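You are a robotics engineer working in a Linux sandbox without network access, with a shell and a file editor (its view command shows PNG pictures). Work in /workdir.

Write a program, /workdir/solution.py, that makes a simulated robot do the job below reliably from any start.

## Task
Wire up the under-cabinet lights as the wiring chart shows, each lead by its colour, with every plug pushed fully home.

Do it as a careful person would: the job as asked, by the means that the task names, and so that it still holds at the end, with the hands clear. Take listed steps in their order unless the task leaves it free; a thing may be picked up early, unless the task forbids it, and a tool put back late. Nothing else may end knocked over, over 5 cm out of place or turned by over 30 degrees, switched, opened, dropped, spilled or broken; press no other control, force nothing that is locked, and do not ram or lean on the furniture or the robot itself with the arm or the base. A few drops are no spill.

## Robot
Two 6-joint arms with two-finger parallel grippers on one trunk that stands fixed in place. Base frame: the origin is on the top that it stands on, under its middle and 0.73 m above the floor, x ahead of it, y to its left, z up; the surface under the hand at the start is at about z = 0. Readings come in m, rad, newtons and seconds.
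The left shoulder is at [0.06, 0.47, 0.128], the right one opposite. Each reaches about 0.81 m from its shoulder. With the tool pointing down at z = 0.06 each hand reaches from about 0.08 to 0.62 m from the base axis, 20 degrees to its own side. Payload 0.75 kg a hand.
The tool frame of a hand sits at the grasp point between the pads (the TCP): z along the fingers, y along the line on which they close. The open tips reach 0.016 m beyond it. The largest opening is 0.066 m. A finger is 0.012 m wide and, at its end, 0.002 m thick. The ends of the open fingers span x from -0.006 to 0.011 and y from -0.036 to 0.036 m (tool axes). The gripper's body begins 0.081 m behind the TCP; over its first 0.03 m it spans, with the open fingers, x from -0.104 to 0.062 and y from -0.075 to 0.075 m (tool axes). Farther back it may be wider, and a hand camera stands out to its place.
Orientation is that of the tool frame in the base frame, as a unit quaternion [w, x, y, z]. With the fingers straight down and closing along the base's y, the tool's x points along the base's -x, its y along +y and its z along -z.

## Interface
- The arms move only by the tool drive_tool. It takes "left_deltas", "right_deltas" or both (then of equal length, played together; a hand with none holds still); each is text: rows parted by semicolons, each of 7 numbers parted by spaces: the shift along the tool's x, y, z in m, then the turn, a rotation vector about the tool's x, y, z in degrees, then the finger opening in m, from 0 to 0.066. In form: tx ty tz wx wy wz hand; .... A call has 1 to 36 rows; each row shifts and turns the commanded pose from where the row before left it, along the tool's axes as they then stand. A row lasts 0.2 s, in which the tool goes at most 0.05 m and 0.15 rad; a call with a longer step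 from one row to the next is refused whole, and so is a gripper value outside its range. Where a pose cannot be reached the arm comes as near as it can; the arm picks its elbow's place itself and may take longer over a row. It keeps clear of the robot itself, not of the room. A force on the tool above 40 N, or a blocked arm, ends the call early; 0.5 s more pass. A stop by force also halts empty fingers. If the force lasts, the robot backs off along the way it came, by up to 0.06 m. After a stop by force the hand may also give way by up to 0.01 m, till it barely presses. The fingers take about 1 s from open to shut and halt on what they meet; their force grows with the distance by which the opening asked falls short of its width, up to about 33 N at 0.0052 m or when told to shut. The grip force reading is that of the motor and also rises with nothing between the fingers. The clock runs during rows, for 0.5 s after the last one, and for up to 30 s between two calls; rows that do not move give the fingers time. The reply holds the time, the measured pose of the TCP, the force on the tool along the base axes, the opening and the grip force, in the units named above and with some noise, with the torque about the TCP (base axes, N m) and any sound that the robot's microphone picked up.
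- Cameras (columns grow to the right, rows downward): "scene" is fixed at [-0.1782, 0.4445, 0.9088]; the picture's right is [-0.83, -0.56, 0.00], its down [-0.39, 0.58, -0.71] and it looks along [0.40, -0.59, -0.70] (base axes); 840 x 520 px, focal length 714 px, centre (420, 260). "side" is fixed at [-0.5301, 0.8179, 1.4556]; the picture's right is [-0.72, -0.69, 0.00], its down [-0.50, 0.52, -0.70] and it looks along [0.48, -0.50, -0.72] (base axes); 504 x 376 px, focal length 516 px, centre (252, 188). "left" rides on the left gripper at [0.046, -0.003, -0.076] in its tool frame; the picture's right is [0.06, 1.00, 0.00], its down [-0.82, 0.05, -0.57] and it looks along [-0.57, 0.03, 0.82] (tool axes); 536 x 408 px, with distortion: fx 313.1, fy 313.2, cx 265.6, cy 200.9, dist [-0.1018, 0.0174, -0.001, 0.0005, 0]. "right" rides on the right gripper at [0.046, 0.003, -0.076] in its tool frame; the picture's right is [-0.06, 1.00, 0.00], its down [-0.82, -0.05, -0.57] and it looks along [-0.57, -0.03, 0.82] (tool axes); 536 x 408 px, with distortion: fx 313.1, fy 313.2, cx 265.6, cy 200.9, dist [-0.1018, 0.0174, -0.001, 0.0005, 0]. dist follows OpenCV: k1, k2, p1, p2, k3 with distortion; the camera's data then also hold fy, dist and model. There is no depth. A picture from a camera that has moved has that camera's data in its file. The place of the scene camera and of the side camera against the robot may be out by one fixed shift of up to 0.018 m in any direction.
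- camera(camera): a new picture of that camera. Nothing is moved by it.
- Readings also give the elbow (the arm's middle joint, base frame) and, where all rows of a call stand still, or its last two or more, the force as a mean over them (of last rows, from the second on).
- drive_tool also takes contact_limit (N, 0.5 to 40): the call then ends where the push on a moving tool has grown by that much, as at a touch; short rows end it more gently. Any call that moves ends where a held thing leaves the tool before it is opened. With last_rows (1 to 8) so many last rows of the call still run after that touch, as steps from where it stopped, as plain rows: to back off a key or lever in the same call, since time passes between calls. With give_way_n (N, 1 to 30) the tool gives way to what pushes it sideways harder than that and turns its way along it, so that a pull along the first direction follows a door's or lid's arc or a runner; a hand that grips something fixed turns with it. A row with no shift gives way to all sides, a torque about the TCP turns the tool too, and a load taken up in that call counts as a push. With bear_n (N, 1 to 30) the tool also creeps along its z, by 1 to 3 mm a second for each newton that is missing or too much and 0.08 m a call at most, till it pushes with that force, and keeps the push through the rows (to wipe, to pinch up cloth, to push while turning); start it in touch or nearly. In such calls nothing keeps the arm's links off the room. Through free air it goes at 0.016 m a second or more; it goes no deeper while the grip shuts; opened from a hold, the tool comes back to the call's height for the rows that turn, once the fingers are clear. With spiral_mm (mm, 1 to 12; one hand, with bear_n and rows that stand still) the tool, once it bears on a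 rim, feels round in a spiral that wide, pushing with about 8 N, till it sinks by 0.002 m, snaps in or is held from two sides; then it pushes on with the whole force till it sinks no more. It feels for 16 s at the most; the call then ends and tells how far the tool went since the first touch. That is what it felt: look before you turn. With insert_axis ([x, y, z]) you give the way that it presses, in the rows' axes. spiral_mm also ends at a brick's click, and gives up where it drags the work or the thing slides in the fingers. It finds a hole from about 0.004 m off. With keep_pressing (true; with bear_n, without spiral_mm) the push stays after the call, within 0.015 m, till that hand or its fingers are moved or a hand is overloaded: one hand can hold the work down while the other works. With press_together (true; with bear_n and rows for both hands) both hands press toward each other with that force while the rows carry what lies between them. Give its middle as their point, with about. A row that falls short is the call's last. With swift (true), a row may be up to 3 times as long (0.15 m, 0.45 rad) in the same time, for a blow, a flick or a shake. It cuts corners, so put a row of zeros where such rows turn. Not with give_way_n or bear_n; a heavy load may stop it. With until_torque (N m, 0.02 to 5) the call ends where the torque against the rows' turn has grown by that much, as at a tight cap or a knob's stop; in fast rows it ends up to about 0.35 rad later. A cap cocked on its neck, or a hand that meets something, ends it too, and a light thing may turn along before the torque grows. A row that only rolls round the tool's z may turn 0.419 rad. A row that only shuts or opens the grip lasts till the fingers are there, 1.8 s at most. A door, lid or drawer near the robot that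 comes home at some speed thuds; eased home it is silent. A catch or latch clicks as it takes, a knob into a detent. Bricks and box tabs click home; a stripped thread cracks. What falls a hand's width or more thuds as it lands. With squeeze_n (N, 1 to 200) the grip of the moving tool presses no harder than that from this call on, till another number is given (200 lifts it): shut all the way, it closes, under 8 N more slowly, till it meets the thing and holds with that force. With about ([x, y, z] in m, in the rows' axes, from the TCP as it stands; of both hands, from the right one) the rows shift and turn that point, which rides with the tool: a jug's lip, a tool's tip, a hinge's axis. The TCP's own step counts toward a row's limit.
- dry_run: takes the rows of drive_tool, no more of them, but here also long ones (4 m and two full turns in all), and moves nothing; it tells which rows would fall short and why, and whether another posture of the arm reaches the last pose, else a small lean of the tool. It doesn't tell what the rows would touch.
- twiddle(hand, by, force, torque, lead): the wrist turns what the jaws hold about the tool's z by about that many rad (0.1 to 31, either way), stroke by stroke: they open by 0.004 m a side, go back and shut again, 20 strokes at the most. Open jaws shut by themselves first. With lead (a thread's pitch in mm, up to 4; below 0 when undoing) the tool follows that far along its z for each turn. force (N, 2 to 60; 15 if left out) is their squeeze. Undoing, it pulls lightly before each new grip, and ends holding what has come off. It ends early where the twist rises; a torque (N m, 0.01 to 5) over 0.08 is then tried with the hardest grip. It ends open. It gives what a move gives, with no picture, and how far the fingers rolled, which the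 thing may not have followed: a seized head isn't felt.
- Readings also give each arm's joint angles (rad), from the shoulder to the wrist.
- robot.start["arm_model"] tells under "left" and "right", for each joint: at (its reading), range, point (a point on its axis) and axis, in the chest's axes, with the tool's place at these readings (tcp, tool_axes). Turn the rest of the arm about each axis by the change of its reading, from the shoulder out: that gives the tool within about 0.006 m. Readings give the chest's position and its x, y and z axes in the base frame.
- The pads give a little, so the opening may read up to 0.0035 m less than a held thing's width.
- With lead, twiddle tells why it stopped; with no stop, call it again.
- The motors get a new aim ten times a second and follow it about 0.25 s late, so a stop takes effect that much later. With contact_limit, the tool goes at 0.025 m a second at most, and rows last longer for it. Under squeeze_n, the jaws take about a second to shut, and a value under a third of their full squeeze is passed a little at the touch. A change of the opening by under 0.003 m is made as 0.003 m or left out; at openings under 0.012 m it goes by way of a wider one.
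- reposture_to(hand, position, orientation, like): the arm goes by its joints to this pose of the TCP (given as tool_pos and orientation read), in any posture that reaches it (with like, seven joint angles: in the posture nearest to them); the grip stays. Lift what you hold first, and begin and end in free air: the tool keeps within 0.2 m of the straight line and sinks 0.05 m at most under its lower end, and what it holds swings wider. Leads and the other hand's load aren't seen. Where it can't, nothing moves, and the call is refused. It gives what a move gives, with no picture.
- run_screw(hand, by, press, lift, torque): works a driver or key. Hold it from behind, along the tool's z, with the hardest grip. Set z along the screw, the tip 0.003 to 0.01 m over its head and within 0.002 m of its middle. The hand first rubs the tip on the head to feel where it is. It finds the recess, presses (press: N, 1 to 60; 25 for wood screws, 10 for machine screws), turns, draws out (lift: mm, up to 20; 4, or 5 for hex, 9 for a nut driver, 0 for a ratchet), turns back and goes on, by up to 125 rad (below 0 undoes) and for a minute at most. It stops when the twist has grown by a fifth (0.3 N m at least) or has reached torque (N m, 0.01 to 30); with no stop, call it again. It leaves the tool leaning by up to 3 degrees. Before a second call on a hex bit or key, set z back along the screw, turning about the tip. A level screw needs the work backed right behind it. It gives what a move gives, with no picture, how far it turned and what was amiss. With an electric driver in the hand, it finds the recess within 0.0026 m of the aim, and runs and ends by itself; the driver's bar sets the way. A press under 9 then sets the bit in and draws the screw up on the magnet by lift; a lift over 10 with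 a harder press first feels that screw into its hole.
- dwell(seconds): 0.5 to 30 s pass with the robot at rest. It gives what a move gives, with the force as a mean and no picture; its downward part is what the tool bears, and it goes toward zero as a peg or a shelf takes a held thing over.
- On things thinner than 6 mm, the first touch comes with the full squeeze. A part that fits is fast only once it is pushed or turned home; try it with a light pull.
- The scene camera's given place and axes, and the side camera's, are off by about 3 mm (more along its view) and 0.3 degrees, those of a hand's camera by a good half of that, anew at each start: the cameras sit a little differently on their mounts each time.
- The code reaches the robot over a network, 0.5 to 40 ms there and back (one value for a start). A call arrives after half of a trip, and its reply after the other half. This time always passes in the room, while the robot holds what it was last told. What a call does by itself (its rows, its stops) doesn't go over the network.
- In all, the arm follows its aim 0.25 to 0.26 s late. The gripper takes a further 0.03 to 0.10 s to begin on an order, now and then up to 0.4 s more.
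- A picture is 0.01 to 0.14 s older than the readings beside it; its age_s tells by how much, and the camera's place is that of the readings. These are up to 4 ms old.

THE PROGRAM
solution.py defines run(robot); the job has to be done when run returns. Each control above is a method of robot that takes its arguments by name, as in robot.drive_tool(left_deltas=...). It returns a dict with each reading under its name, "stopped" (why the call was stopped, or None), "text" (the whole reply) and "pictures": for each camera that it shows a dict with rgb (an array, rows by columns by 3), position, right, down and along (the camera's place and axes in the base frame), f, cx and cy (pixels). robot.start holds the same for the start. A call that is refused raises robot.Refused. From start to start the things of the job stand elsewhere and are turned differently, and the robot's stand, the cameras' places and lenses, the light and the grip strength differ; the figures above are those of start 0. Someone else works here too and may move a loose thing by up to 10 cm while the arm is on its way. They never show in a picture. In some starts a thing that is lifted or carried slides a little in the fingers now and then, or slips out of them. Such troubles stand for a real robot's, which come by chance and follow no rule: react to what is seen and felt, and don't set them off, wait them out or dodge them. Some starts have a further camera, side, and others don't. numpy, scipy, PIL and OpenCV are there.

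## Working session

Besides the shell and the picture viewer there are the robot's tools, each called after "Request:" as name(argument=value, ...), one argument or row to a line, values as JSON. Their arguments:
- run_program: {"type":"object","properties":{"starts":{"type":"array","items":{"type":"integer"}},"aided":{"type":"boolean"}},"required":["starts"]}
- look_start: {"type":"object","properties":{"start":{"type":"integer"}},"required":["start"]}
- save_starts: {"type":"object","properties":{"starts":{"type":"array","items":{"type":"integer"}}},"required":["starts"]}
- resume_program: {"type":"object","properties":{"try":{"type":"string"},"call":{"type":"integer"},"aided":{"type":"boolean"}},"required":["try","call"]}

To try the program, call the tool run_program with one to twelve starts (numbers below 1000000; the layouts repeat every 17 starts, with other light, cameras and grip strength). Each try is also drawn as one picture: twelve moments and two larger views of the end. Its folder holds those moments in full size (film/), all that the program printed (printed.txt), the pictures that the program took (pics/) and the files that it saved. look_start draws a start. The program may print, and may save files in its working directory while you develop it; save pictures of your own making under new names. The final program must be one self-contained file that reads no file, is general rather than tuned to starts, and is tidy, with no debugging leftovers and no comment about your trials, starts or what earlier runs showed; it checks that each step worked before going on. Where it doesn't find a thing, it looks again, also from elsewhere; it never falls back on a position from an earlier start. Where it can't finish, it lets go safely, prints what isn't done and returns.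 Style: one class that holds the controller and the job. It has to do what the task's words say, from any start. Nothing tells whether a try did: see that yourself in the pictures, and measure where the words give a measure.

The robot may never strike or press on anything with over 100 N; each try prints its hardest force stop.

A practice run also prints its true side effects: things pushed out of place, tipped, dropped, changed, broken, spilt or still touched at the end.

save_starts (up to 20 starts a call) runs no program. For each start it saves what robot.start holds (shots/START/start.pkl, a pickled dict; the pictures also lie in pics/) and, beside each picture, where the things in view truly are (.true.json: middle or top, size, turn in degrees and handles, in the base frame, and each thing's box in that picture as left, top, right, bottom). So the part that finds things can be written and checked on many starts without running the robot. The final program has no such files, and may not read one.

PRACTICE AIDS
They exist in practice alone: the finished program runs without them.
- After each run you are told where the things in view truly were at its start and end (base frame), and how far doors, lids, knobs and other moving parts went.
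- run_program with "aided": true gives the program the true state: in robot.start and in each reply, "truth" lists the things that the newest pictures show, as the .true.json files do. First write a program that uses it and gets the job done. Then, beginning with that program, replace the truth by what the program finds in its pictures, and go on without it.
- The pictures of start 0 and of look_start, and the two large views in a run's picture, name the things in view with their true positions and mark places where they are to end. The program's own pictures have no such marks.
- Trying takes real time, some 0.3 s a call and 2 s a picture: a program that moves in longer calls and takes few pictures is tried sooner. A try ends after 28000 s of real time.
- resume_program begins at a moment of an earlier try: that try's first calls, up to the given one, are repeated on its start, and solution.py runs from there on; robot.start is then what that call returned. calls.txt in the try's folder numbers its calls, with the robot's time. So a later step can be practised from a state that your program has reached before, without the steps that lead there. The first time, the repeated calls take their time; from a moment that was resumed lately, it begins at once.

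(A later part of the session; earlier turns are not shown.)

```bash
cd /workdir; sed -n 330,800p solution.py
```

```text
def first_hit(solid, eye, points):
    """Which of the solid's boxes the rays through the points meet first; -1 for none."""
    rays = points - eye
    rays = np.where(np.abs(rays) < 1e-9, 1e-9, rays)[:, None]
    near, far = (solid.lo - eye) / rays, (solid.hi - eye) / rays
    enter, leave = np.minimum(near, far).max(2), np.maximum(near, far).min(2)
    depth = np.where((enter < leave) & (enter > 0), enter, np.inf)
    return np.where(np.isfinite(depth.min(1)), depth.argmin(1), -1)


def contour(solid, eye, step):
    """Points on the outlines of rounded boxes, with their tangents, normals and box numbers."""
    found = []
    for part, (lo, hi, radius) in enumerate(zip(solid.lo, solid.hi, solid.radius)):
        middle, half = (lo + hi) / 2, (hi - lo) / 2
        for axis in range(3):
            tangent = np.eye(3)[axis]
            count = int(2 * (half[axis] - 0.7 * radius - 0.001) / step) + 1
            along = (np.arange(count) - (count - 1) / 2) * step
            for signs in ((1, 1), (1, -1), (-1, 1), (-1, -1)):
                outward = np.roll((0,) + signs, axis)
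                if (outward * (eye - middle) > half).sum() != 1:
                    continue
                points = middle + outward * (half - radius) + along[:, None] * tangent
                normals = unit(np.cross(tangent, points - eye))
                normals *= np.sign(normals @ outward)[:, None]
                found.append(np.column_stack([points + radius * normals, np.tile(tangent, (count, 1)),
                                              normals, np.full(count, part)]))
    found = np.concatenate(found)
    return found[:, :3], found[:, 3:6], found[:, 6:9], found[:, 9].astype(int)


def parabola_peak(before, at, after):
    return np.clip(0.5 * (before - after) / np.minimum(before - 2 * at + after, -1e-9), -1, 1)


def match_edges(view, seen, points, tangents, normals, hues, reach, weight, either=False):
    """Look along each normal for the fall of its hue, or for either a fall or a rise.

    Gives rows of (point, pixel found, direction in the picture, weight); the weight is zero
    where an edge that should be in view was not found."""
    local = apply(seen, points)
    pixels = project(view, local)
    along = project(view, apply(seen, points + 1e-3 * tangents)) - pixels
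    usable = (np.linalg.norm(along, axis=1) > 0.25) & (local[:, 2] > 0.04)
    along = unit(along)
    across = along[:, ::-1] * [-1, 1]
    outward = project(view, apply(seen, points + 1e-3 * normals)) - pixels
    across *= np.sign((across * outward).sum(1))[:, None]
    steps = np.arange(-reach - 3, reach + 3.1, 0.5)
    lines = pixels[:, None] + across[:, None] * steps[:, None]
    usable &= visible(view, lines[:, 2:-2:2]).all(1)
    colours = sum(sample(view.rgb, lines + side * along[:, None]) for side in (-1.5, 0, 1.5)) / 3
    profile = (colours * hues[:, None]).sum(2)
    fall = -2 * ndimage.gaussian_filter1d(profile, 1.5, axis=1, order=1)[:, 5:-5]
    steps = steps[5:-5]
    row = np.arange(len(points))
    merit = fall
    if either:
        fall = np.abs(fall)
        merit = np.minimum(fall, 8) + 0.1 * fall
    best = (merit * (1 - 0.4 * (steps / reach) ** 2))[:, 1:-1].argmax(1) + 1
    before, at, after = (fall[row, best + k] for k in (-1, 0, 1))
    good = (at > 2.5) & (at >= 0.97 * np.maximum(before, after))
    offsets = steps[best] + 0.5 * parabola_peak(before, at, after)
    weights = weight * good * np.clip(at / 15, 0, 1)
    return np.column_stack([points, pixels + offsets[:, None] * across, across, weights])[usable]


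def correlate(patch, weight, model):
    """The normalised correlation with the model over the unhidden part, at each offset."""
    def total(image, kernel):
        return cv2.matchTemplate(image, kernel, cv2.TM_CCORR)

    patch, model, ones = weight * (patch - patch.mean()), model - model.mean(), np.ones_like(model)
    count = total(weight, ones) + 1e-3
    a, b = total(patch, ones), total(weight, model)
    spreads = (total(patch * patch, ones) - a * a / count) * (total(weight, model * model) - b * b / count)
    score = (total(patch, model) - a * b / count) / np.sqrt(np.maximum(spreads, 1.0))
    return score, count / model.size


def match_socket(view, seen, centre, reach):
    """The pixel of an empty socket's middle, or None."""
    pixel = project(view, apply(seen, centre))
    per_mm = project(view, apply(seen, centre + 1e-3 * np.eye(3)[1:])) - pixel
    coarsest = np.linalg.svd(per_mm)[1][1]
    if coarsest < 0.55 or np.abs(pixel - view.centre).max() > view.centre[0]:
        return None
    cell, half = 0.00025, 22
    slack = int(reach / coarsest * 1e-3 / cell) + 3
    y, z = np.meshgrid(*[np.arange(-half - slack, half + slack + 1) * cell] * 2)
    pixels = project(view, apply(seen, centre + np.stack([0 * y, y, z], -1)))
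    radius = np.hypot(y, z)[slack:-slack, slack:-slack]
    face = RAIL.colour[first_hit(RAIL, centre - [0.1, 0, 0], centre[None])[0]].mean()
    model = np.where(radius < HOLE_RADIUS, 8, np.where(radius < RING_RADIUS, 140, face))
    blur = 0.8e-3 / cell / np.linalg.norm(per_mm, axis=1)[::-1]
    model = ndimage.gaussian_filter(model.astype(np.float32), blur, mode="nearest")
    score, shown = correlate(sample(view.rgb, pixels).mean(2), visible(view, pixels).astype(np.float32), model)
    score[shown < 0.35] = 0
    row, column = np.add(np.unravel_index(score[1:-1, 1:-1].argmax(), (2 * slack - 1,) * 2), 1)
    if score[row, column] < 0.8 or score[row - 1:row + 2, column - 1:column + 2].min() <= 0:
        return None
    offset = np.array([0, column - slack + parabola_peak(*score[row, column - 1:column + 2]),
                       row - slack + parabola_peak(*score[row - 1:row + 2, column])]) * cell
    return project(view, apply(seen, centre + offset))


def match_rail(view, seen, reach, empty):
    """Matches for the outlines of the rail and its devices, and for the empty sockets."""
    eye = inv(seen)[:3, 3]
    points, tangents, normals, parts = contour(RAIL, eye, 0.005)
    behind = first_hit(RAIL, eye, points + 0.002 * normals)
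    contrast = RAIL.colour[parts] - np.vstack([RAIL.colour, TABLE])[behind]
    keep = ((first_hit(RAIL, eye, points - 0.001 * normals) == parts)
            & (first_hit(RAIL, eye, points + 0.004 * normals) == behind)
            & (np.linalg.norm(contrast, axis=1) > 50)
            & ~((behind < 0) & (RAIL.colour[parts, 2] > 90)))
    rows = [match_edges(view, seen, points[keep], tangents[keep], normals[keep],
                        unit(contrast[keep]), min(reach, 8), 0.8 if reach < 8 else 0.05)]
    for name in empty:
        pixel = match_socket(view, seen, SOCKETS[name], reach + 1)
        if pixel is not None:
            rows.append([np.r_[SOCKETS[name], pixel, direction, 15.0] for direction in np.eye(2)])
    return np.concatenate(rows)


def match_plug(view, seen, reach, colour):
    """Matches for the outline of a plug's body and strain relief, and for the top of its rear face."""
    eye = inv(seen)[:3, 3]
    points, tangents, normals, _ = contour(BODY, eye, 0.0012)
    relief = plug_outlines(view, seen)[1]
    pixels = project(view, apply(seen, points))
    keep = np.array([cv2.pointPolygonTest(relief, tuple(p), True) < -2 for p in pixels])
    parts = [(points[keep], tangents[keep], normals[keep])]
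    (x0, r0), (x1, r1) = RELIEF
    share = np.linspace(0.1, 0.9, 7)[:, None]
    for side in (1, -1):
        normal = side * unit(np.cross([1, 0, 0], eye))
        points = (x0 + share * (x1 - x0)) * np.array([1, 0, 0]) + (r0 + share * (r1 - r0)) * normal
        points = points[first_hit(BODY, eye, points + 0.001 * normal) < 0]
        tangent = unit(np.array([x1 - x0, 0, 0]) + (r1 - r0) * normal)
        parts.append((points, np.tile(tangent, (len(points), 1)), np.tile(normal, (len(points), 1))))
    points, tangents, normals = (np.concatenate(column) for column in zip(*parts))
    rows = match_edges(view, seen, points, tangents, normals, np.tile(HUES[colour], (len(points), 1)), reach, 2.0,
                       either=colour == "black")
    if unit(eye - CREASE[0])[0] > -0.3:
        return rows
    tangents, normals, hues = np.tile([[(0, 1, 0)], [(0, 0, -1)], [(0.6, 0.6, 0.6)]], (1, len(CREASE), 1))
    return np.concatenate([rows, match_edges(view, seen, CREASE, tangents, normals, hues, reach, 2.0)])


def match_fingers(view, seen, reach, opening):
    """Matches for the edges of both fingers near their ends."""
    parts = []
    for first, last, normal, share in ((1, 0, (1, 0, 0), np.linspace(0.03, 0.6, 16)),
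                                       (2, 3, (0, -1, 0), np.linspace(0.15, 0.85, 6)),
                                       (3, 4, (0, -1, 0), np.linspace(0.03, 0.55, 14))):
        edge = FINGER[last] - FINGER[first]
        points = FINGER[first] + [0, opening / 2, 0] + share[:, None] * edge
        parts += [np.stack(np.broadcast_arrays(points, unit(edge), normal)) * [1, side, 1] for side in (1, -1)]
    points, tangents, normals = np.concatenate(parts, axis=1)
    return match_edges(view, seen, points, tangents, normals, np.tile(HUES["black"], (len(points), 1)), reach, 1.0)


def plug_outlines(view, seen):
    """The convex outlines in the picture of a plug's body, strain relief, cable end and pin."""
    return [cv2.convexHull(project(view, apply(seen, part)).astype(np.float32)) for part in PLUG_PARTS]


def hide_plug(view, seen, margin):
    mask = np.zeros(view.hidden.shape, np.uint8)
    for outline in plug_outlines(view, seen):
        cv2.fillConvexPoly(mask, outline.round().astype(np.int32), 1)
    view.hidden = np.maximum(view.hidden, cv2.dilate(mask, disc(margin)))


def fit(view, model, mean, covariance, matcher, reaches, start=None):
    """Fit a state to a picture, against its prior.

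    model(state) is the thing's pose in the camera's frame, and matcher(pose, reach) gives
    the matches near that pose."""
    precision = np.linalg.inv(covariance)
    state = np.array(mean if start is None else start, float)
    for reach in reaches:
        seen = model(state)
        rows = matcher(seen, reach)
        points, pixels, directions, weights = rows[:, :3], rows[:, 3:5], rows[:, 5:7], rows[:, 7]

        def misses(at):
            return ((project(view, apply(at, points)) - pixels) * directions).sum(1)

        slope = (jacobian(lambda v: misses(seen @ twist(v)), np.zeros(6))
                 @ jacobian(lambda s: untwist(inv(seen) @ model(s)), state))
        for scale in (reach / 2, reach / 4, reach / 6, reach / 8):
            miss = misses(model(state))
            weighted = slope.T * weights / (1 + (miss / max(scale, 0.6)) ** 2)
            information = weighted @ slope + precision
            state = state - np.linalg.solve(information, weighted @ miss + precision @ (state - mean))
    agree = (np.abs(misses(model(state))) < 1.0) & (weights > 0)
    support, surprise = weights[agree].sum(), np.sqrt((state - mean) @ precision @ (state - mean))
    return Record(state=state, covariance=np.linalg.inv(information), share=agree.sum() / max(len(rows), 1),
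                  support=support, surprise=surprise, merit=support - surprise ** 2)


def fit_plug(view, seen, colour, spread, reaches, starts=(np.zeros(6),)):
    """Fit a plug near the pose at which the camera should see it: the best fit from any of the starts."""
    fits = [fit(view, lambda state: seen @ twist(state), np.zeros(6), np.diag(spread ** 2),
                lambda at, reach: match_plug(view, at, reach, colour), reaches, start) for start in starts]
    return max(fits, key=lambda each: each.merit)


def state_for(model, seen, mean, covariance):
    """The likeliest state that gives a pose."""
    state = mean
    for _ in range(3):
        slope = jacobian(lambda s: untwist(inv(seen) @ model(s)), state)
        miss = untwist(inv(seen) @ model(state)) + slope @ (mean - state)
        state = mean - covariance @ slope.T @ np.linalg.solve(slope @ covariance @ slope.T + 1e-8 * np.eye(6), miss)
    return state


def rail_likeness(view, candidates, blur):
    """How well the picture's colours agree with the rail at each of the candidate poses."""
    seen = candidates[len(candidates) // 2]
    ys = np.arange(-0.36, 0.40, 0.008)
    section = ([(x, 0.0) for x in (-0.02, -0.01, 0.02, 0.05)] + [(0.0, z) for z in (0.005, 0.015, 0.035)]
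               + [(x, 0.044) for x in (0.008, 0.02, 0.035)])
    points = np.array([(x, y, z) for x, z in section for y in ys])
    parts = first_hit(RAIL, inv(seen)[:3, 3], points)
    local = apply(seen, points)
    keep = ((parts >= 0) | (points[:, 0] < 0)) & (np.abs(local[:, :2]).max(1) < 1.1 * local[:, 2])
    keep = np.random.default_rng(0).permutation(np.flatnonzero(keep))[:400]
    mix = np.array([[0.33, 2.5], [0.33, 0.0], [0.33, -2.5]], np.float32)
    expected = np.vstack([RAIL.colour, TABLE])[parts[keep]] @ mix
    image = cv2.GaussianBlur(view.rgb, (0, 0), blur) @ mix
    scores = []
    for batch in np.array_split(candidates, len(candidates) // 2000 + 1):
        pixels = project(view, points[keep] @ batch[:, :3, :3].transpose(0, 2, 1) + batch[:, None, :3, 3])
        weight = visible(view, pixels)[..., None]
        count = weight.sum(1, keepdims=True) + 1e-6
        a, b = ((v - (v * weight).sum(1, keepdims=True) / count) * weight
                for v in (sample(image, pixels), expected))
        score = (a * b).sum((1, 2)) / np.sqrt((a * a).sum((1, 2)) * (b * b).sum((1, 2)) + 1e-6)
        scores.append(score * np.minimum(count[:, 0, 0] / (0.5 * len(keep) + 1), 1))
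    return np.concatenate(scores)


def search_rail(view, candidates_at, middle, span, counts, blur):
    """A coarse-to-fine grid search for the rail over three numbers."""
    span = np.array(span, float)
    for _ in range(3):
        axes = [m + np.linspace(-s, s, n) for m, s, n in zip(middle, span, counts)]
        grid = np.stack(np.meshgrid(*axes), -1).reshape(-1, 3)
        scores = rail_likeness(view, candidates_at(grid), blur)
        middle = grid[scores.argmax()]
        span, counts, blur = 3 * span / (np.array(counts) - 1), (7, 7, 7), max(blur / 2, 1)
    return candidates_at(middle[None])[0], scores.max()


def poses(rotations, places):
    matrices = np.tile(np.eye(4), (len(rotations), 1, 1))
    matrices[:, :3, :3], matrices[:, :3, 3] = rotations, places
    return matrices


def find_rail_on_table(view):
    """The rail's pose in the base frame, roughly, from a fixed camera."""
    def candidates_at(grid):
        return inv(view.given) @ poses(turn("z", grid[:, 2:]), grid * [1, 1, 0])

    seen, score = search_rail(view, candidates_at, (0.45, 0.0, 0.0), (0.24, 0.42, 20), (33, 43, 11), 4)
    return view.given @ seen, score


def aim_at_rail(view, seen, span):
    """The rail's pose in a hand's camera, allowing for an error in the camera's aim."""
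    def candidates_at(grid):
        return poses(Rotation.from_rotvec(grid, degrees=True).as_matrix(), 0) @ seen

    return search_rail(view, candidates_at, (0, 0, 0), (span,) * 3, (15, 15, 9), 3)


# ---------------------------------------------------------------- the table seen from above

CELL = 0.001
CORNER = np.array([-0.45, -0.42])
GRID = np.stack(np.meshgrid(CORNER[0] + CELL * np.arange(450), CORNER[1] + CELL * np.arange(920),
                            [HALF_WIDTH], indexing="ij"), -1)[:, :, 0]
# Places along a plug's body for the fingers, the best first.
PLACES = (-0.002, -0.005, 0.001, -0.008, 0.004)
NO_CLUTTER = dict.fromkeys(PLACES, (0, 0))
STRIDE = 0.004
RAIL_SHADOW = np.interp(GRID[..., 0], (-0.016, -0.004), (0, 1))


def cells(points):
    """Table points as (column, row) of the map."""
    return ((np.asarray(points)[..., :2] - CORNER) / CELL)[..., ::-1]


def table_map(view):
    """For each cell of the table: is it in view, which lead lies there, is it bare."""
    local = apply(inv(view.pose), GRID)
    pixels = project(view, local)
    eye = view.pose[:3, 3]
    distance = np.linalg.norm(GRID - eye, axis=-1)
    shown = visible(view, pixels) & (np.abs(local[..., :2]).max(-1) < 1.1 * local[..., 2]) & (distance < 2.2 * eye[2])
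    rgb = sample(view.rgb, pixels)
    usual = np.median(rgb[shown], axis=0) if shown.any() else np.array(TABLE, np.float32)
    ratio = rgb / usual
    plain = (shown & (np.ptp(ratio, axis=-1) < 0.12) & (np.abs(np.log(ratio.mean(-1) + 0.01)) < 0.3))[..., None]
    weighted = cv2.blur(np.dstack([ratio * plain, plain]).astype(np.float32), (51, 51))
    ratio /= (weighted[..., :3] + 0.02) / (weighted[..., 3:] + 0.02)
    red, green, blue = np.moveaxis(ratio, -1, 0)
    most, least = ratio.max(-1), ratio.min(-1)
    leads = {"red": ((red - np.maximum(green, blue)) / (most + 0.3) - 0.12) / 0.2,
             "blue": ((blue - np.maximum(red, green - 0.1)) / (most + 0.3) - 0.1) / 0.16,
             "yellow": ((np.minimum(red, green) - blue) / (most + 0.3) - 0.12) / 0.2,
             "white": (least - 1.1) / 0.2,
             "black": np.minimum((0.65 - 0.25 * RAIL_SHADOW - most) / 0.22, (0.22 - most + least) / 0.1)}
    leads = {colour: (np.clip(share, 0, 1) * shown).astype(np.float32) for colour, share in leads.items()}
    bare = shown & (sum(leads.values()) < 0.4) & (most - least < 0.2)
    taken = np.minimum(sum(leads.values()) - leads["black"] * np.clip((most - 0.3) / 0.12, 0, 1), 1)
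    return Record(shown=shown, leads=leads, bare=bare, taken=taken.astype(np.float32), eye=eye,
                  distance=np.where(shown, distance, np.inf))


def blank_map():
    blank = np.zeros(GRID.shape[:2], np.float32)
    return Record(leads={colour: blank.copy() for colour in CHART}, taken=blank + 0.03, distance=blank + np.inf)


def merge(known, table):
    """Enter into the known map what a new one shows from nearer."""
    nearer = table.distance < known.distance
    for old, new in [(known.taken, table.taken), (known.distance, table.distance),
                     *((known.leads[colour], table.leads[colour]) for colour in CHART)]:
        old[nearer] = new[nearer]


def cover(layer, frame, xs, ys):
    """The mean of a layer of the map over a rectangle in a frame."""
    points = np.stack(np.meshgrid(np.linspace(*xs, 18), np.linspace(*ys, 12), [0.0]), -1).reshape(-1, 3)
    return sample(layer, cells(apply(frame, points))).mean()


def plug_shadow(plug, eye, origin, size, parts=3):
    """A plug's shape on the map, in a square of cells, as seen from the eye."""
    shape = np.zeros((size, size), np.uint8)
    for part in PLUG_PARTS[:parts]:
        points = apply(plug, part)
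        flat = eye + (points - eye) * (eye[2] - HALF_WIDTH) / (eye[2] - points[:, 2:])
        outline = cv2.convexHull((cells(flat) - origin).astype(np.float32))
        cv2.fillConvexPoly(shape, (8 * outline).round().astype(np.int32), 1, shift=3)
    return shape


def axis_line(plug, first, last, origin, size):
    """A stretch of a plug's axis on the map, as weights that add up to one."""
    line = np.zeros((size, size), np.float32)
    ends = (cells(apply(plug, [(first, 0, 0), (last, 0, 0)])) - origin).round().astype(int)
    cv2.line(line, *map(tuple, ends.tolist()), 1.0)
    return line / line.sum()


def find_plugs(table, colour):
    """Loose plugs of a colour on the map, as records of pose and score."""
    half, slack, found = 48, 7, []
    others = sum(layer for name, layer in table.leads.items() if name != colour)
    known = table.shown * (1 - 0.7 * np.minimum(others, 1))
    cable = np.maximum(cv2.dilate(table.leads[colour], disc(2)), 0.4 * (1 - known))
    if colour == "black":
        cable = cable * (1 - RAIL_SHADOW)
    share, known, cable, shown, bare = (np.pad(layer, half + slack).astype(np.float32)
                                        for layer in (table.leads[colour], known, cable, table.shown, table.bare))
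    blobs = cv2.GaussianBlur(table.leads[colour], (0, 0), 4) - 0.7 * cv2.GaussianBlur(table.leads[colour], (0, 0), 14)
    for _ in range(8):
        row, column = np.unravel_index(blobs.argmax(), blobs.shape)
        if blobs[row, column] < 0.3:
            break
        window = np.s_[row:row + 2 * (half + slack) + 1, column:column + 2 * (half + slack) + 1]
        frame = (column - half, row - half), 2 * half + 1

        def attempt(yaw):
            plug = lying(*GRID[row, column, :2], yaw)
            shape = plug_shadow(plug, table.eye, *frame)
            around = cv2.dilate(shape, disc(6))
            way = axis_line(plug, -0.034, -0.021, *frame) - axis_line(plug, 0.023, 0.036, *frame)
            inside, near, area, direction = (
                cv2.matchTemplate(layer[window], np.float32(part), cv2.TM_CCORR)
                for layer, part in ((share, shape), (share, around), (known, shape), (cable, way)))
            overlap = inside / (0.7 * area + 0.3 * shape.sum() + near - inside)
            _, score, _, at = cv2.minMaxLoc(overlap + 0.2 * (direction - 1))
            return score, yaw, at, shape, around

        best = max(map(attempt, range(-180, 180, 15)), key=lambda entry: entry[0])
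        score, yaw, (right, down), shape, around = max(map(attempt, best[1] + np.arange(-9, 10, 3)),
                                                       key=lambda entry: entry[0])
        square = np.s_[row + down:row + down + len(shape), column + right:column + right + len(shape)]
        plug = lying(*(GRID[row, column, :2] + CELL * np.array([down - slack, right - slack])), yaw)
        cv2.circle(blobs, (int(column), int(row)), 9, 0, -1)
        in_view = shown[square][around > shape].mean()
        if score > 0.4 and in_view > 0.6 and bare[square][around > shape].mean() > 0.3 * in_view:
            found.append(Record(colour=colour, pose=plug, score=score * min(in_view + 0.1, 1),
                                clutter=clutter(table, plug, colour)))
        if score > 0.4:
            share[square] *= 1 - shape
            for along in (-0.012, 0.012):
                cv2.circle(blobs, cells(apply(plug, [along, 0, 0])).round().astype(int), 9, 0, -1)
    return found


def clutter(table, plug, colour):
    """For each place along a plug, how much cable lies beside it, and what else is in the fingers' way."""
    own = plug_shadow(plug, table.eye, (0, 0), GRID.shape[1], parts=2)[:len(GRID)]
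    others = table.taken * (1 - cv2.dilate(own, disc(2)))
    plugs = cv2.morphologyEx(others, cv2.MORPH_OPEN, disc(3))
    foreign = np.maximum(table.taken - table.leads[colour], 0)

    def beside(layer, along):
        return max(cover(layer, plug, (along - 0.009, along + 0.008), (side * 0.007, side * 0.016)) for side in (1, -1))

    return {along: (beside(others, along),
                    beside(plugs, along) + cover(foreign, plug, (along - 0.014, along + 0.008), (-0.006, 0.006)))
            for along in PLACES}


def trace_cable(layer, plug, length):
    """Frames along a plug's cable, a stride apart and facing the plug, as far as the map shows it."""
    layer = cv2.GaussianBlur(layer, (0, 0), 1)
    bends = np.radians(np.arange(-40, 41, 5))
    point, angle = apply(plug, [-TIP[0], 0, 0])[:2], np.radians(heading(plug)) + np.pi
    frames, unseen = [], 0
    while TIP[0] + STRIDE * len(frames) < length and unseen < 6:
        rays = np.column_stack([np.cos(angle + bends), np.sin(angle + bends)])
        scores = sample(layer, cells(point + STRIDE * np.arange(1, 4)[:, None, None] * rays)).mean(0) - 0.2 * bends ** 2
        best = scores.argmax() if scores.max() > 0.2 else len(bends) // 2
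        unseen = 0 if scores.max() > 0.2 else unseen + 1
        point, angle = point + STRIDE * rays[best], angle + bends[best]
        frames.append(lying(*point, np.degrees(angle) - 180))
    return frames[:len(frames) - unseen]


def cable_end(layer, twin, length):
    """Where a hidden plug must lie: just beyond the point of its cable that is farthest from its twin."""
    distance = np.linalg.norm(GRID[..., :2] - twin[:2, 3], axis=-1)
    thin = cv2.morphologyEx(layer, cv2.MORPH_TOPHAT, disc(5))
    cable = (cv2.blur(thin, (3, 3)) > 0.5) & (distance < length) & (GRID[..., 0] < -0.035)
    pieces, _ = ndimage.label(cv2.dilate(cable.astype(np.uint8), disc(6)))
    cable &= np.bincount(pieces[cable], minlength=pieces.max() + 1)[pieces] > 70
    if not cable.any():
        return None
    points = GRID[cable, :2]
    end = points[distance[cable].argmax()]
    outward = unit(end - points[np.linalg.norm(points - end, axis=1) < 0.02].mean(0))
    return lying(*(end + TIP[0] * outward), np.degrees(np.arctan2(outward[1], outward[0])))


def best_plugs(plugs, wanted):
    """The likeliest sightings, one for each place and no more of a colour than are wanted."""
    kept = []
    for plug in sorted(plugs, key=lambda plug: -plug.score):
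        same = [other for other in kept if other.colour == plug.colour]
        if (plug.score > 0.45 and len(same) < wanted[plug.colour]
                and all(apart(other.pose, plug.pose) > 0.018 for other in same)):
            kept.append(plug)
    return kept


# ---------------------------------------------------------------- the controller and the job
```

```bash
cd /workdir; sed -n 798,1155p solution.py
```

```text
# ---------------------------------------------------------------- the controller and the job

# An arm's calibration: the base's x, y, z and yaw in the rail's frame, the joints' fixed
# offsets, the camera's error on its mount and the joints' play, which changes as they move.
BASE, OFFSET, MOUNT, PLAY = slice(0, 4), slice(4, 10), slice(10, 16), slice(16, 22)
SPREAD = np.r_[0.02, 0.02, 0.002, np.radians([2.0, 0.7, 0.7, 0.7, 3.5, 3.5, 3.5]),
               0.002, 0.002, 0.002, np.radians([0.25] * 3), np.radians([0.3] * 6)]

# How far a plug may be from where it is expected: flat on the table, propped up by a cable, in the
# fingers and in its socket; and the poses from which to search for a propped or a slipped one.
LYING_SPREAD = np.r_[0.008, 0.008, 0.0012, np.radians([3.0, 3.0, 8.0])]
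PROPPED_SPREAD = np.r_[0.006, 0.006, 0.012, np.radians([25.0, 20.0, 8.0])]
HELD_SPREAD = np.r_[0.003, 0.001, 0.002, np.radians([0.7, 3.0, 0.7])]
SEATED_SPREAD = np.r_[0.004, 0.001, 0.0005, np.radians([2.0, 1.5, 3.0])]
PROPPED = [np.array([0, 0, z, roll, pitch, 0])
           for z, roll, pitch in product((0, 0.005, 0.011, 0.018, 0.026), (0, -0.5, 0.5), (0, -0.35, 0.35))]
SLIPPED = [np.array([x, 0, z, 0, pitch, 0])
           for x, z, pitch in product((0, -0.004, 0.004), (0, -0.004, 0.004), (0, -0.15, 0.15, -0.3, 0.3))]
# A carried lead has caught when the arm's soft first joint trails by so many rad, or at this force.
SNAG_LAG, SNAG_FORCE = 0.04, 28
# Where to look for loose plugs: x, y and how late to try the place.
STATIONS = ([(-0.19, y, 0.0) for y in np.linspace(-0.27, 0.33, 5)]
            + [(-0.11, y, 0.5) for y in (-0.28, -0.195, -0.045, 0.105, 0.255)]
            + [(-0.27, y, 0.8) for y in np.linspace(-0.1, 0.33, 4)] + [(-0.17, 0.41, 2.0)])
# Grasps of a plug, low or clear of a cable on the table, and grasps of a cable; each with its cost.
PLUG_GRASPS = [Record(hold=grasp(tilt, along, 0.0045 if high else 0.001), along=along, high=high,
                      cost=abs(tilt - 25) / 25 + 40 * abs(along - PLACES[0]))
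               for tilt, along, high in product((25, 20, 30, 15, 35, 10, 40), PLACES, (False, True))]
CABLE_GRASPS = [Record(hold=pose(turn("z", flip + skew)) @ grasp(tilt, 0, 0), along=0, high=False,
                       cost=abs(tilt) / 30 + abs(skew) / 40)
                for tilt, skew, flip in product((0, 15, -15, 30), (0, 25, -25), (0, 180))]
# The cost of clutter from which a plug is first lifted clear.
CROWDED = 1.6
# The long leads go in first, so that they are not dragged across the short ones once these hang from the rail.
ORDER = ["red", "yellow", "blue", "black", "white"]
MOST_STEPS, MOST_ROWS = 80, 36
# The farthest that a command may lie beyond the hand before the arm counts as blocked.
REACH_BEYOND = 0.057
# Turns about the pin, in rad, that keep a plug from jamming.
ROCKING = np.radians(1.8) * np.repeat([(0, 0, 0), (0, 0, 1), (0, 0, -1), (0, 1, 0), (0, -1, 0), (0, 0, 0)], 2, axis=0)


class Wiring:
    def __init__(self, robot):
        self.robot = robot
        self.now = robot.start
        self.arms = {name: self.make_arm(name) for name in ("right", "left")}
        self.working = self.arms["right"]
        self.filled, self.snapped, self.home = set(), set(), set()
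        self.pushes = {socket: [] for socket in SOCKETS}
        self.setbacks, self.shifts = Counter(), Counter()
        self.tugged = False
        self.loose = []
        self.failures = []
        self.widths = [0.0109]
        self.table = blank_map()

    # ------------------------------------------------------------ the arms

    def make_arm(self, name):
        start = self.robot.start
        arm = Record(name=name, opening=OPEN, sag=np.zeros(6), calibrated=False, adrift=False, held=None,
                     chain=make_chain(start["arm_model"][name], np.array(start["chest position"])),
                     state=np.zeros(len(SPREAD)), covariance=np.diag(SPREAD ** 2))
        self.take_readings(arm)
        arm.command, arm.joints_at_look = arm.read, arm.joints
        view = make_view(start["pictures"][name])
        arm.mount = inv(arm.read) @ view.given
        arm.rest = tool_pose((0.32, np.sign(arm.chain.shoulder[1]) * 0.42, 0.3), 0, 0)
        self.measure_fingers(arm, view)
        return arm

    def take_readings(self, arm):
        w, x, y, z = self.now[arm.name + "_orientation"]
        arm.read = pose(Rotation.from_quat([x, y, z, w]).as_matrix(), self.now[arm.name + "_tool_pos"])
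        arm.joints = np.array(self.now[arm.name + "_joint angles"])[JOINTS]
        arm.force = np.array(self.now[arm.name + "_force"])
        arm.gap = self.now[arm.name + "_opening"]

    @staticmethod
    def base(state):
        return twist(np.r_[state[:3], 0, 0, state[3]])

    def tool(self, arm, state=None):
        """Where the hand truly is."""
        state = arm.state if state is None else state
        return (self.base(state) @ forward(arm.chain, arm.joints + state[OFFSET] + state[PLAY])
                @ inv(forward(arm.chain, arm.joints)) @ arm.read)

    def mount(self, arm, state=None):
        return arm.mount @ twist((arm.state if state is None else state)[MOUNT])

    def joints_for(self, arm, tool):
        """The joint readings at which the hand is truly at that pose."""
        return (backward(arm.chain, inv(self.base(arm.state)) @ tool)
                - arm.state[OFFSET] - arm.state[PLAY])

    @staticmethod
    def room(arm, joints):
        """How far the joints are from their stops, a straight elbow and a straight wrist."""
        low, high = arm.chain.range.T
        return min((joints - low).min(), (high - joints).min(), joints[2] - 0.3, joints[4] - 0.2)

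    def leaned(self, arm, tool, pivot):
        """A pose, leaning about a point toward the shoulder no more than reach demands; None if that fails."""
        axis = unit(np.cross(pivot - apply(self.base(arm.state), arm.chain.shoulder), [0, 0, 1]))
        for lean in np.radians(np.arange(0, 46, 5)):
            if self.room(arm, self.joints_for(arm, swung(tool, pivot, lean * axis))) > 0.15:
                return swung(tool, pivot, lean * axis)
        return None

    @staticmethod
    def deltas(arm, path):
        """The rows that take the arm's command along the path."""
        steps = [untwist(inv(start) @ goal) for start, goal in zip([arm.command] + path, path)]
        rows = [" ".join("%.6f" % v for v in (*step[:3], *np.degrees(step[3:]), arm.opening)) for step in steps]
        return {arm.name + "_deltas": ";".join(rows)}

    def drive(self, arm, path, opening=None):
        """Command the poses of the path, one a row; gives why it was stopped, if it was."""
        arm.opening = arm.opening if opening is None else opening
        path = [row for start, goal in zip([arm.command] + path, path) for row in self.route(arm, start, goal, 0.048)]
        for first in range(0, len(path), MOST_ROWS):
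            part = path[first:first + MOST_ROWS]
            self.now = self.robot.drive_tool(**self.deltas(arm, part))
            self.take_readings(arm)
            arm.command = part[-1]
            if "snap" in self.now["text"] and arm.held:
                self.note_snap(arm)
            if self.now["stopped"] or "out of reach" in self.now["text"]:
                arm.command, arm.adrift, self.tugged = arm.read, True, True
                return self.now["stopped"] or "the hand cannot get there"
        return None

    def restate_command(self, arm):
        """After a stop the commanded pose is only roughly known; give it anew, as a whole pose."""
        arm.adrift = False
        x, y, z, w = Rotation.from_matrix(arm.command[:3, :3]).as_quat().tolist()
        self.now = self.robot.reposture_to(hand=arm.name, position=arm.command[:3, 3].tolist(),
                                           orientation=[w, x, y, z], like=list(self.now[arm.name + "_joint angles"]))
        self.take_readings(arm)

    def within_reach(self, arm, *tools):
        """Ask the robot whether the hand can go through these poses without meeting its body."""
        path = self.path_through(arm, tools, 0.04)[1:]
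        rows = self.deltas(arm, path[::-(len(path) // MOST_ROWS + 1)][::-1])
        return "fall short" not in self.robot.dry_run(**rows)["text"]

    def route(self, arm, start, goal, step=0.04):
        """Rows from one commanded pose to another: straight if the arm allows, else by its joints."""
        limits = step, min(6 * step, 0.13)
        change = untwist(inv(start) @ goal)
        count = int((np.linalg.norm(change.reshape(2, 3), axis=1) / limits).max()) + 1
        if count == 1:
            return [goal]
        path = [start @ twist(change * k / count) for k in range(count + 1)]
        joints = np.array([backward(arm.chain, target) for target in path])
        if (np.abs(np.diff(joints, axis=0)).max() < 0.3
                and all(self.room(arm, between) > -0.08 for between in joints[1:-1])):
            return path[1:]
        while True:
            path = [start] + [forward(arm.chain, between)
                              for between in np.linspace(joints[0], joints[-1], count + 1)[1:-1]] + [goal]
            steps = np.array([untwist(inv(a) @ b) for a, b in zip(path, path[1:])])
            if (np.linalg.norm(steps.reshape(-1, 2, 3), axis=2) <= limits).all():
                return path[1:]
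            count += 1

    def path_through(self, arm, tools, step):
        """The poses, as the joints will read them, from the present one through the given ones."""
        path = [arm.read]
        for tool in tools:
            path += self.route(arm, path[-1], forward(arm.chain, self.joints_for(arm, tool)), step)
        return path

    def follow(self, arm, path, opening=None, free=True):
        """Go along a path, each joint's command leading it by what its sag and friction take."""
        path = path[1:-1] + self.route(arm, path[-2], path[-1], 0.012)
        passed = backward(arm.chain, arm.read)
        sides = np.clip((backward(arm.chain, arm.command) - passed - arm.sag) / FRICTION, -1, 1)
        commands = []
        for target in path:
            joints = backward(arm.chain, target)
            moving = np.abs(joints - passed) > 0.001
            sides, passed = np.where(moving, np.sign(joints - passed), sides), np.where(moving, joints, passed)
            commands.append(forward(arm.chain, joints + arm.sag + sides * FRICTION))
        stopped = self.drive(arm, commands + commands[-1:], opening)
        if stopped:
            raise RuntimeError(stopped)
        if free:
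            short = np.clip(joints - backward(arm.chain, arm.read), -0.015, 0.015)
            arm.sag = np.clip(arm.sag + 0.6 * short, -0.035, 0.035)

    def move(self, arm, *tools, opening=None, step=0.04, free=True):
        self.follow(arm, self.path_through(arm, tools, step), opening, free)

    def settle(self, arm, tool, tolerance, opening=None):
        """Move gently to a pose, and again while the hand is off it by more than the tolerance."""
        for _ in range(3):
            self.move(arm, tool, opening=opening, step=0.008)
            if np.linalg.norm((self.tool(arm) - tool)[:3, 3]) < tolerance:
                break

    def haul(self, arm, *tools):
        """Move a held lead in short stretches, giving way if it catches; tells whether it got there."""
        path = self.path_through(arm, tools, 0.02 if self.filled else 0.035)
        for stretch in range(1, len(path)):
            self.follow(arm, [arm.read, path[stretch]])
            lag = backward(arm.chain, arm.command) - arm.joints
            if abs(lag[0]) > SNAG_LAG or np.linalg.norm(arm.force) > SNAG_FORCE:
                arm.sag[0], self.tugged = 0, True
                self.follow(arm, [arm.read, path[max(stretch - 3, 0)]], free=False)
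                return False
        return True

    def grip(self, arm, opening):
        self.drive(arm, [arm.command] * 2, opening)

    def travel(self, arm, goal, opening=None):
        """Take the empty hand to a pose, high enough to pass over the devices and the leads."""
        if arm.adrift and self.tool(arm)[2, 3] > 0.055:
            # A cable that has caught round a finger falls off when the hand opens at rest.
            self.grip(arm, OPEN)
        ends = [withdrawn(tool, 0.09 - tool[2, 3]) for tool in (self.tool(arm), goal) if tool[2, 3] < 0.08]
        self.move(arm, *ends, goal, opening=opening)
        if arm.adrift and goal[2, 3] > 0.1:
            self.restate_command(arm)

    def park(self, arm):
        self.travel(arm, self.base(arm.state) @ arm.rest, OPEN)

    def use(self, name):
        """Make an arm the working one, with the other out of its way."""
        arm = self.arms[name]
        if self.working is not arm:
            self.park(self.working)
            if not arm.calibrated:
                arm.state[BASE] = self.working.state[BASE]
            self.working = arm
            self.park(arm)
        if not arm.calibrated and not self.calibrate(arm):
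            raise RuntimeError("the %s hand's camera does not see the rail" % name)
        return arm

    # ------------------------------------------------------------ looking

    def find_rail(self):
        """Find the rail in the fixed cameras' pictures, or else from the right hand."""
        arm = self.working
        self.park(self.arms["left"])
        pictures = [picture for name, picture in self.robot.start["pictures"].items() if name not in self.arms]
        for y in (-0.2, -0.05, -0.35, None):
            found = [find_rail_on_table(make_view(picture)) for picture in pictures]
            for rail, _ in sorted(found, key=lambda result: -result[1]):
                for each in self.arms.values():
                    each.state[BASE] = np.r_[inv(rail)[:3, 3], -np.radians(heading(rail))]
                if self.calibrate(arm):
                    return True
            if y is not None:
                self.move(arm, self.base(arm.state) @ tool_pose((0.28, y, 0.3), 0, 5))
                pictures = [self.robot.camera(camera=arm.name)["pictures"][arm.name]]
        raise RuntimeError("the rail with the sockets is not in view")

    def calibrate(self, arm):
        """Look at the rail from three places; tells whether it was seen."""
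        first, second, close = (-0.1, 0.14, 0.03) if arm.name == "right" else (0.32, 0.22, 0.26)
        for y in (first, second):
            self.move(arm, tool_pose((-0.08, y, 0.22), 0, 20), opening=OPEN)
            self.look(arm)
        if arm.calibrated:
            self.move(arm, tool_pose((-0.07, close, 0.11), 0, 35))
            self.look(arm)
        return arm.calibrated

    def measure_fingers(self, arm, view):
        """Learn from the fingers' edges how the camera sits on the hand."""
        result = fit(view, lambda state: inv(self.mount(arm, state)), arm.state, arm.covariance,
                     lambda seen, reach: match_fingers(view, seen, reach, arm.gap), (24, 12, 6, 4, 3))
        arm.fingers_known = result.share > 0.75
        if arm.fingers_known:
            arm.state, arm.covariance = result.state, result.covariance

    def look(self, arm):
        """A picture from the hand; what it shows of the rail corrects the arm's calibration."""
        view = make_view(self.robot.camera(camera=arm.name)["pictures"][arm.name])
        arm.read = view.given @ inv(arm.mount)
        if not arm.fingers_known:
            self.measure_fingers(arm, view)
        if arm.held:
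            self.measure_held(arm, view)
        fingers = view.hidden = finger_mask(view, self.mount(arm), arm.gap, 3 if arm.fingers_known else 20)
        kept = np.ones(len(SPREAD))
        kept[PLAY] = 0.9 * np.exp(-np.abs(arm.joints - arm.joints_at_look).max() / 0.2)
        arm.joints_at_look = arm.joints
        arm.state = kept * arm.state
        arm.covariance = np.outer(kept, kept) * arm.covariance + np.diag((1 - kept ** 2) * SPREAD ** 2)

        def model(state):
            return inv(self.tool(arm, state) @ self.mount(arm, state))

        def matcher(seen, reach):
            return match_rail(view, seen, reach, [name for name in SOCKETS if name not in self.filled])

        for socket in self.filled:
            hide_plug(view, model(arm.state) @ seated(socket), 3)
        if arm.held:
            hide_plug(view, inv(self.mount(arm)) @ arm.held.pose, 2)
        start, reaches = None, (8, 4, 2)
        if not arm.calibrated:
            rough, _ = aim_at_rail(view, model(arm.state), 12)
            start, reaches = state_for(model, rough, arm.state, arm.covariance), (14, 10, 8, 6, 4, 2)
        result = fit(view, model, arm.state, arm.covariance, matcher, reaches, start)
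        view.located = result.share > (0.35 if arm.calibrated else 0.6) and result.support > 12 and result.surprise < 7
        if view.located:
            arm.state, arm.covariance, arm.calibrated = result.state, result.covariance, True
        view.pose, view.hidden = inv(model(arm.state)), fingers
        return view

    def measure_held(self, arm, view):
        """See how the plug sits in the fingers; a poor match leaves what is known as it is."""
        held = arm.held
        searches = [([untwist(inv(held.gripped) @ held.pose)], HELD_SPREAD, (8, 5, 3, 2), 22),
                    (SLIPPED, 2 * HELD_SPREAD, (8, 5, 3, 2), 38)]
        if held.colour == "black":
            # It is as dark as the fingers and the devices, so it is searched for only against the table.
            view.hidden = finger_mask(view, self.mount(arm), arm.gap, 0)
            if apply(self.tool(arm) @ held.pose, TIP)[0] > -0.04:
                searches = [(searches[0][0], HELD_SPREAD, (5, 3, 2), 22)]
        for starts, spread, reaches, least in searches:
            result = fit_plug(view, inv(self.mount(arm)) @ held.gripped, held.colour, spread, reaches, starts)
            if result.share > 0.78 and result.support > least or result.support > 80 and starts is SLIPPED:
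                held.pose = held.gripped @ twist(result.state)
                return

    def look_down(self, spot, distance):
        """Map the table round a spot from above, with whichever hand gets there."""
        for arm in (self.working, *self.arms.values()):
            if self.viewpoint(arm, spot, distance) is not None:
                self.use(arm.name)
                self.travel(arm, self.viewpoint(arm, spot, distance), OPEN)
                break
        view = self.look(self.working)
        for socket in self.filled:
            hide_plug(view, inv(view.pose) @ seated(socket), 2)
        table = table_map(view)
        merge(self.table, table)
        return table

    def viewpoint(self, arm, spot, distance):
        """A pose from which the hand looks down on a spot of the table."""
        spot = np.r_[np.clip(spot[:2], (-0.33, -0.28), (-0.06, 0.42)), 0.0]
        outward = spot[:2] - apply(self.base(arm.state), arm.chain.shoulder)[:2]
        spot[:2] += unit(outward) * max(0.22 - np.linalg.norm(outward), 0)
        return self.leaned(arm, tool_pose(spot + [0, 0, distance], 0, -10), spot)

    def survey(self):
```

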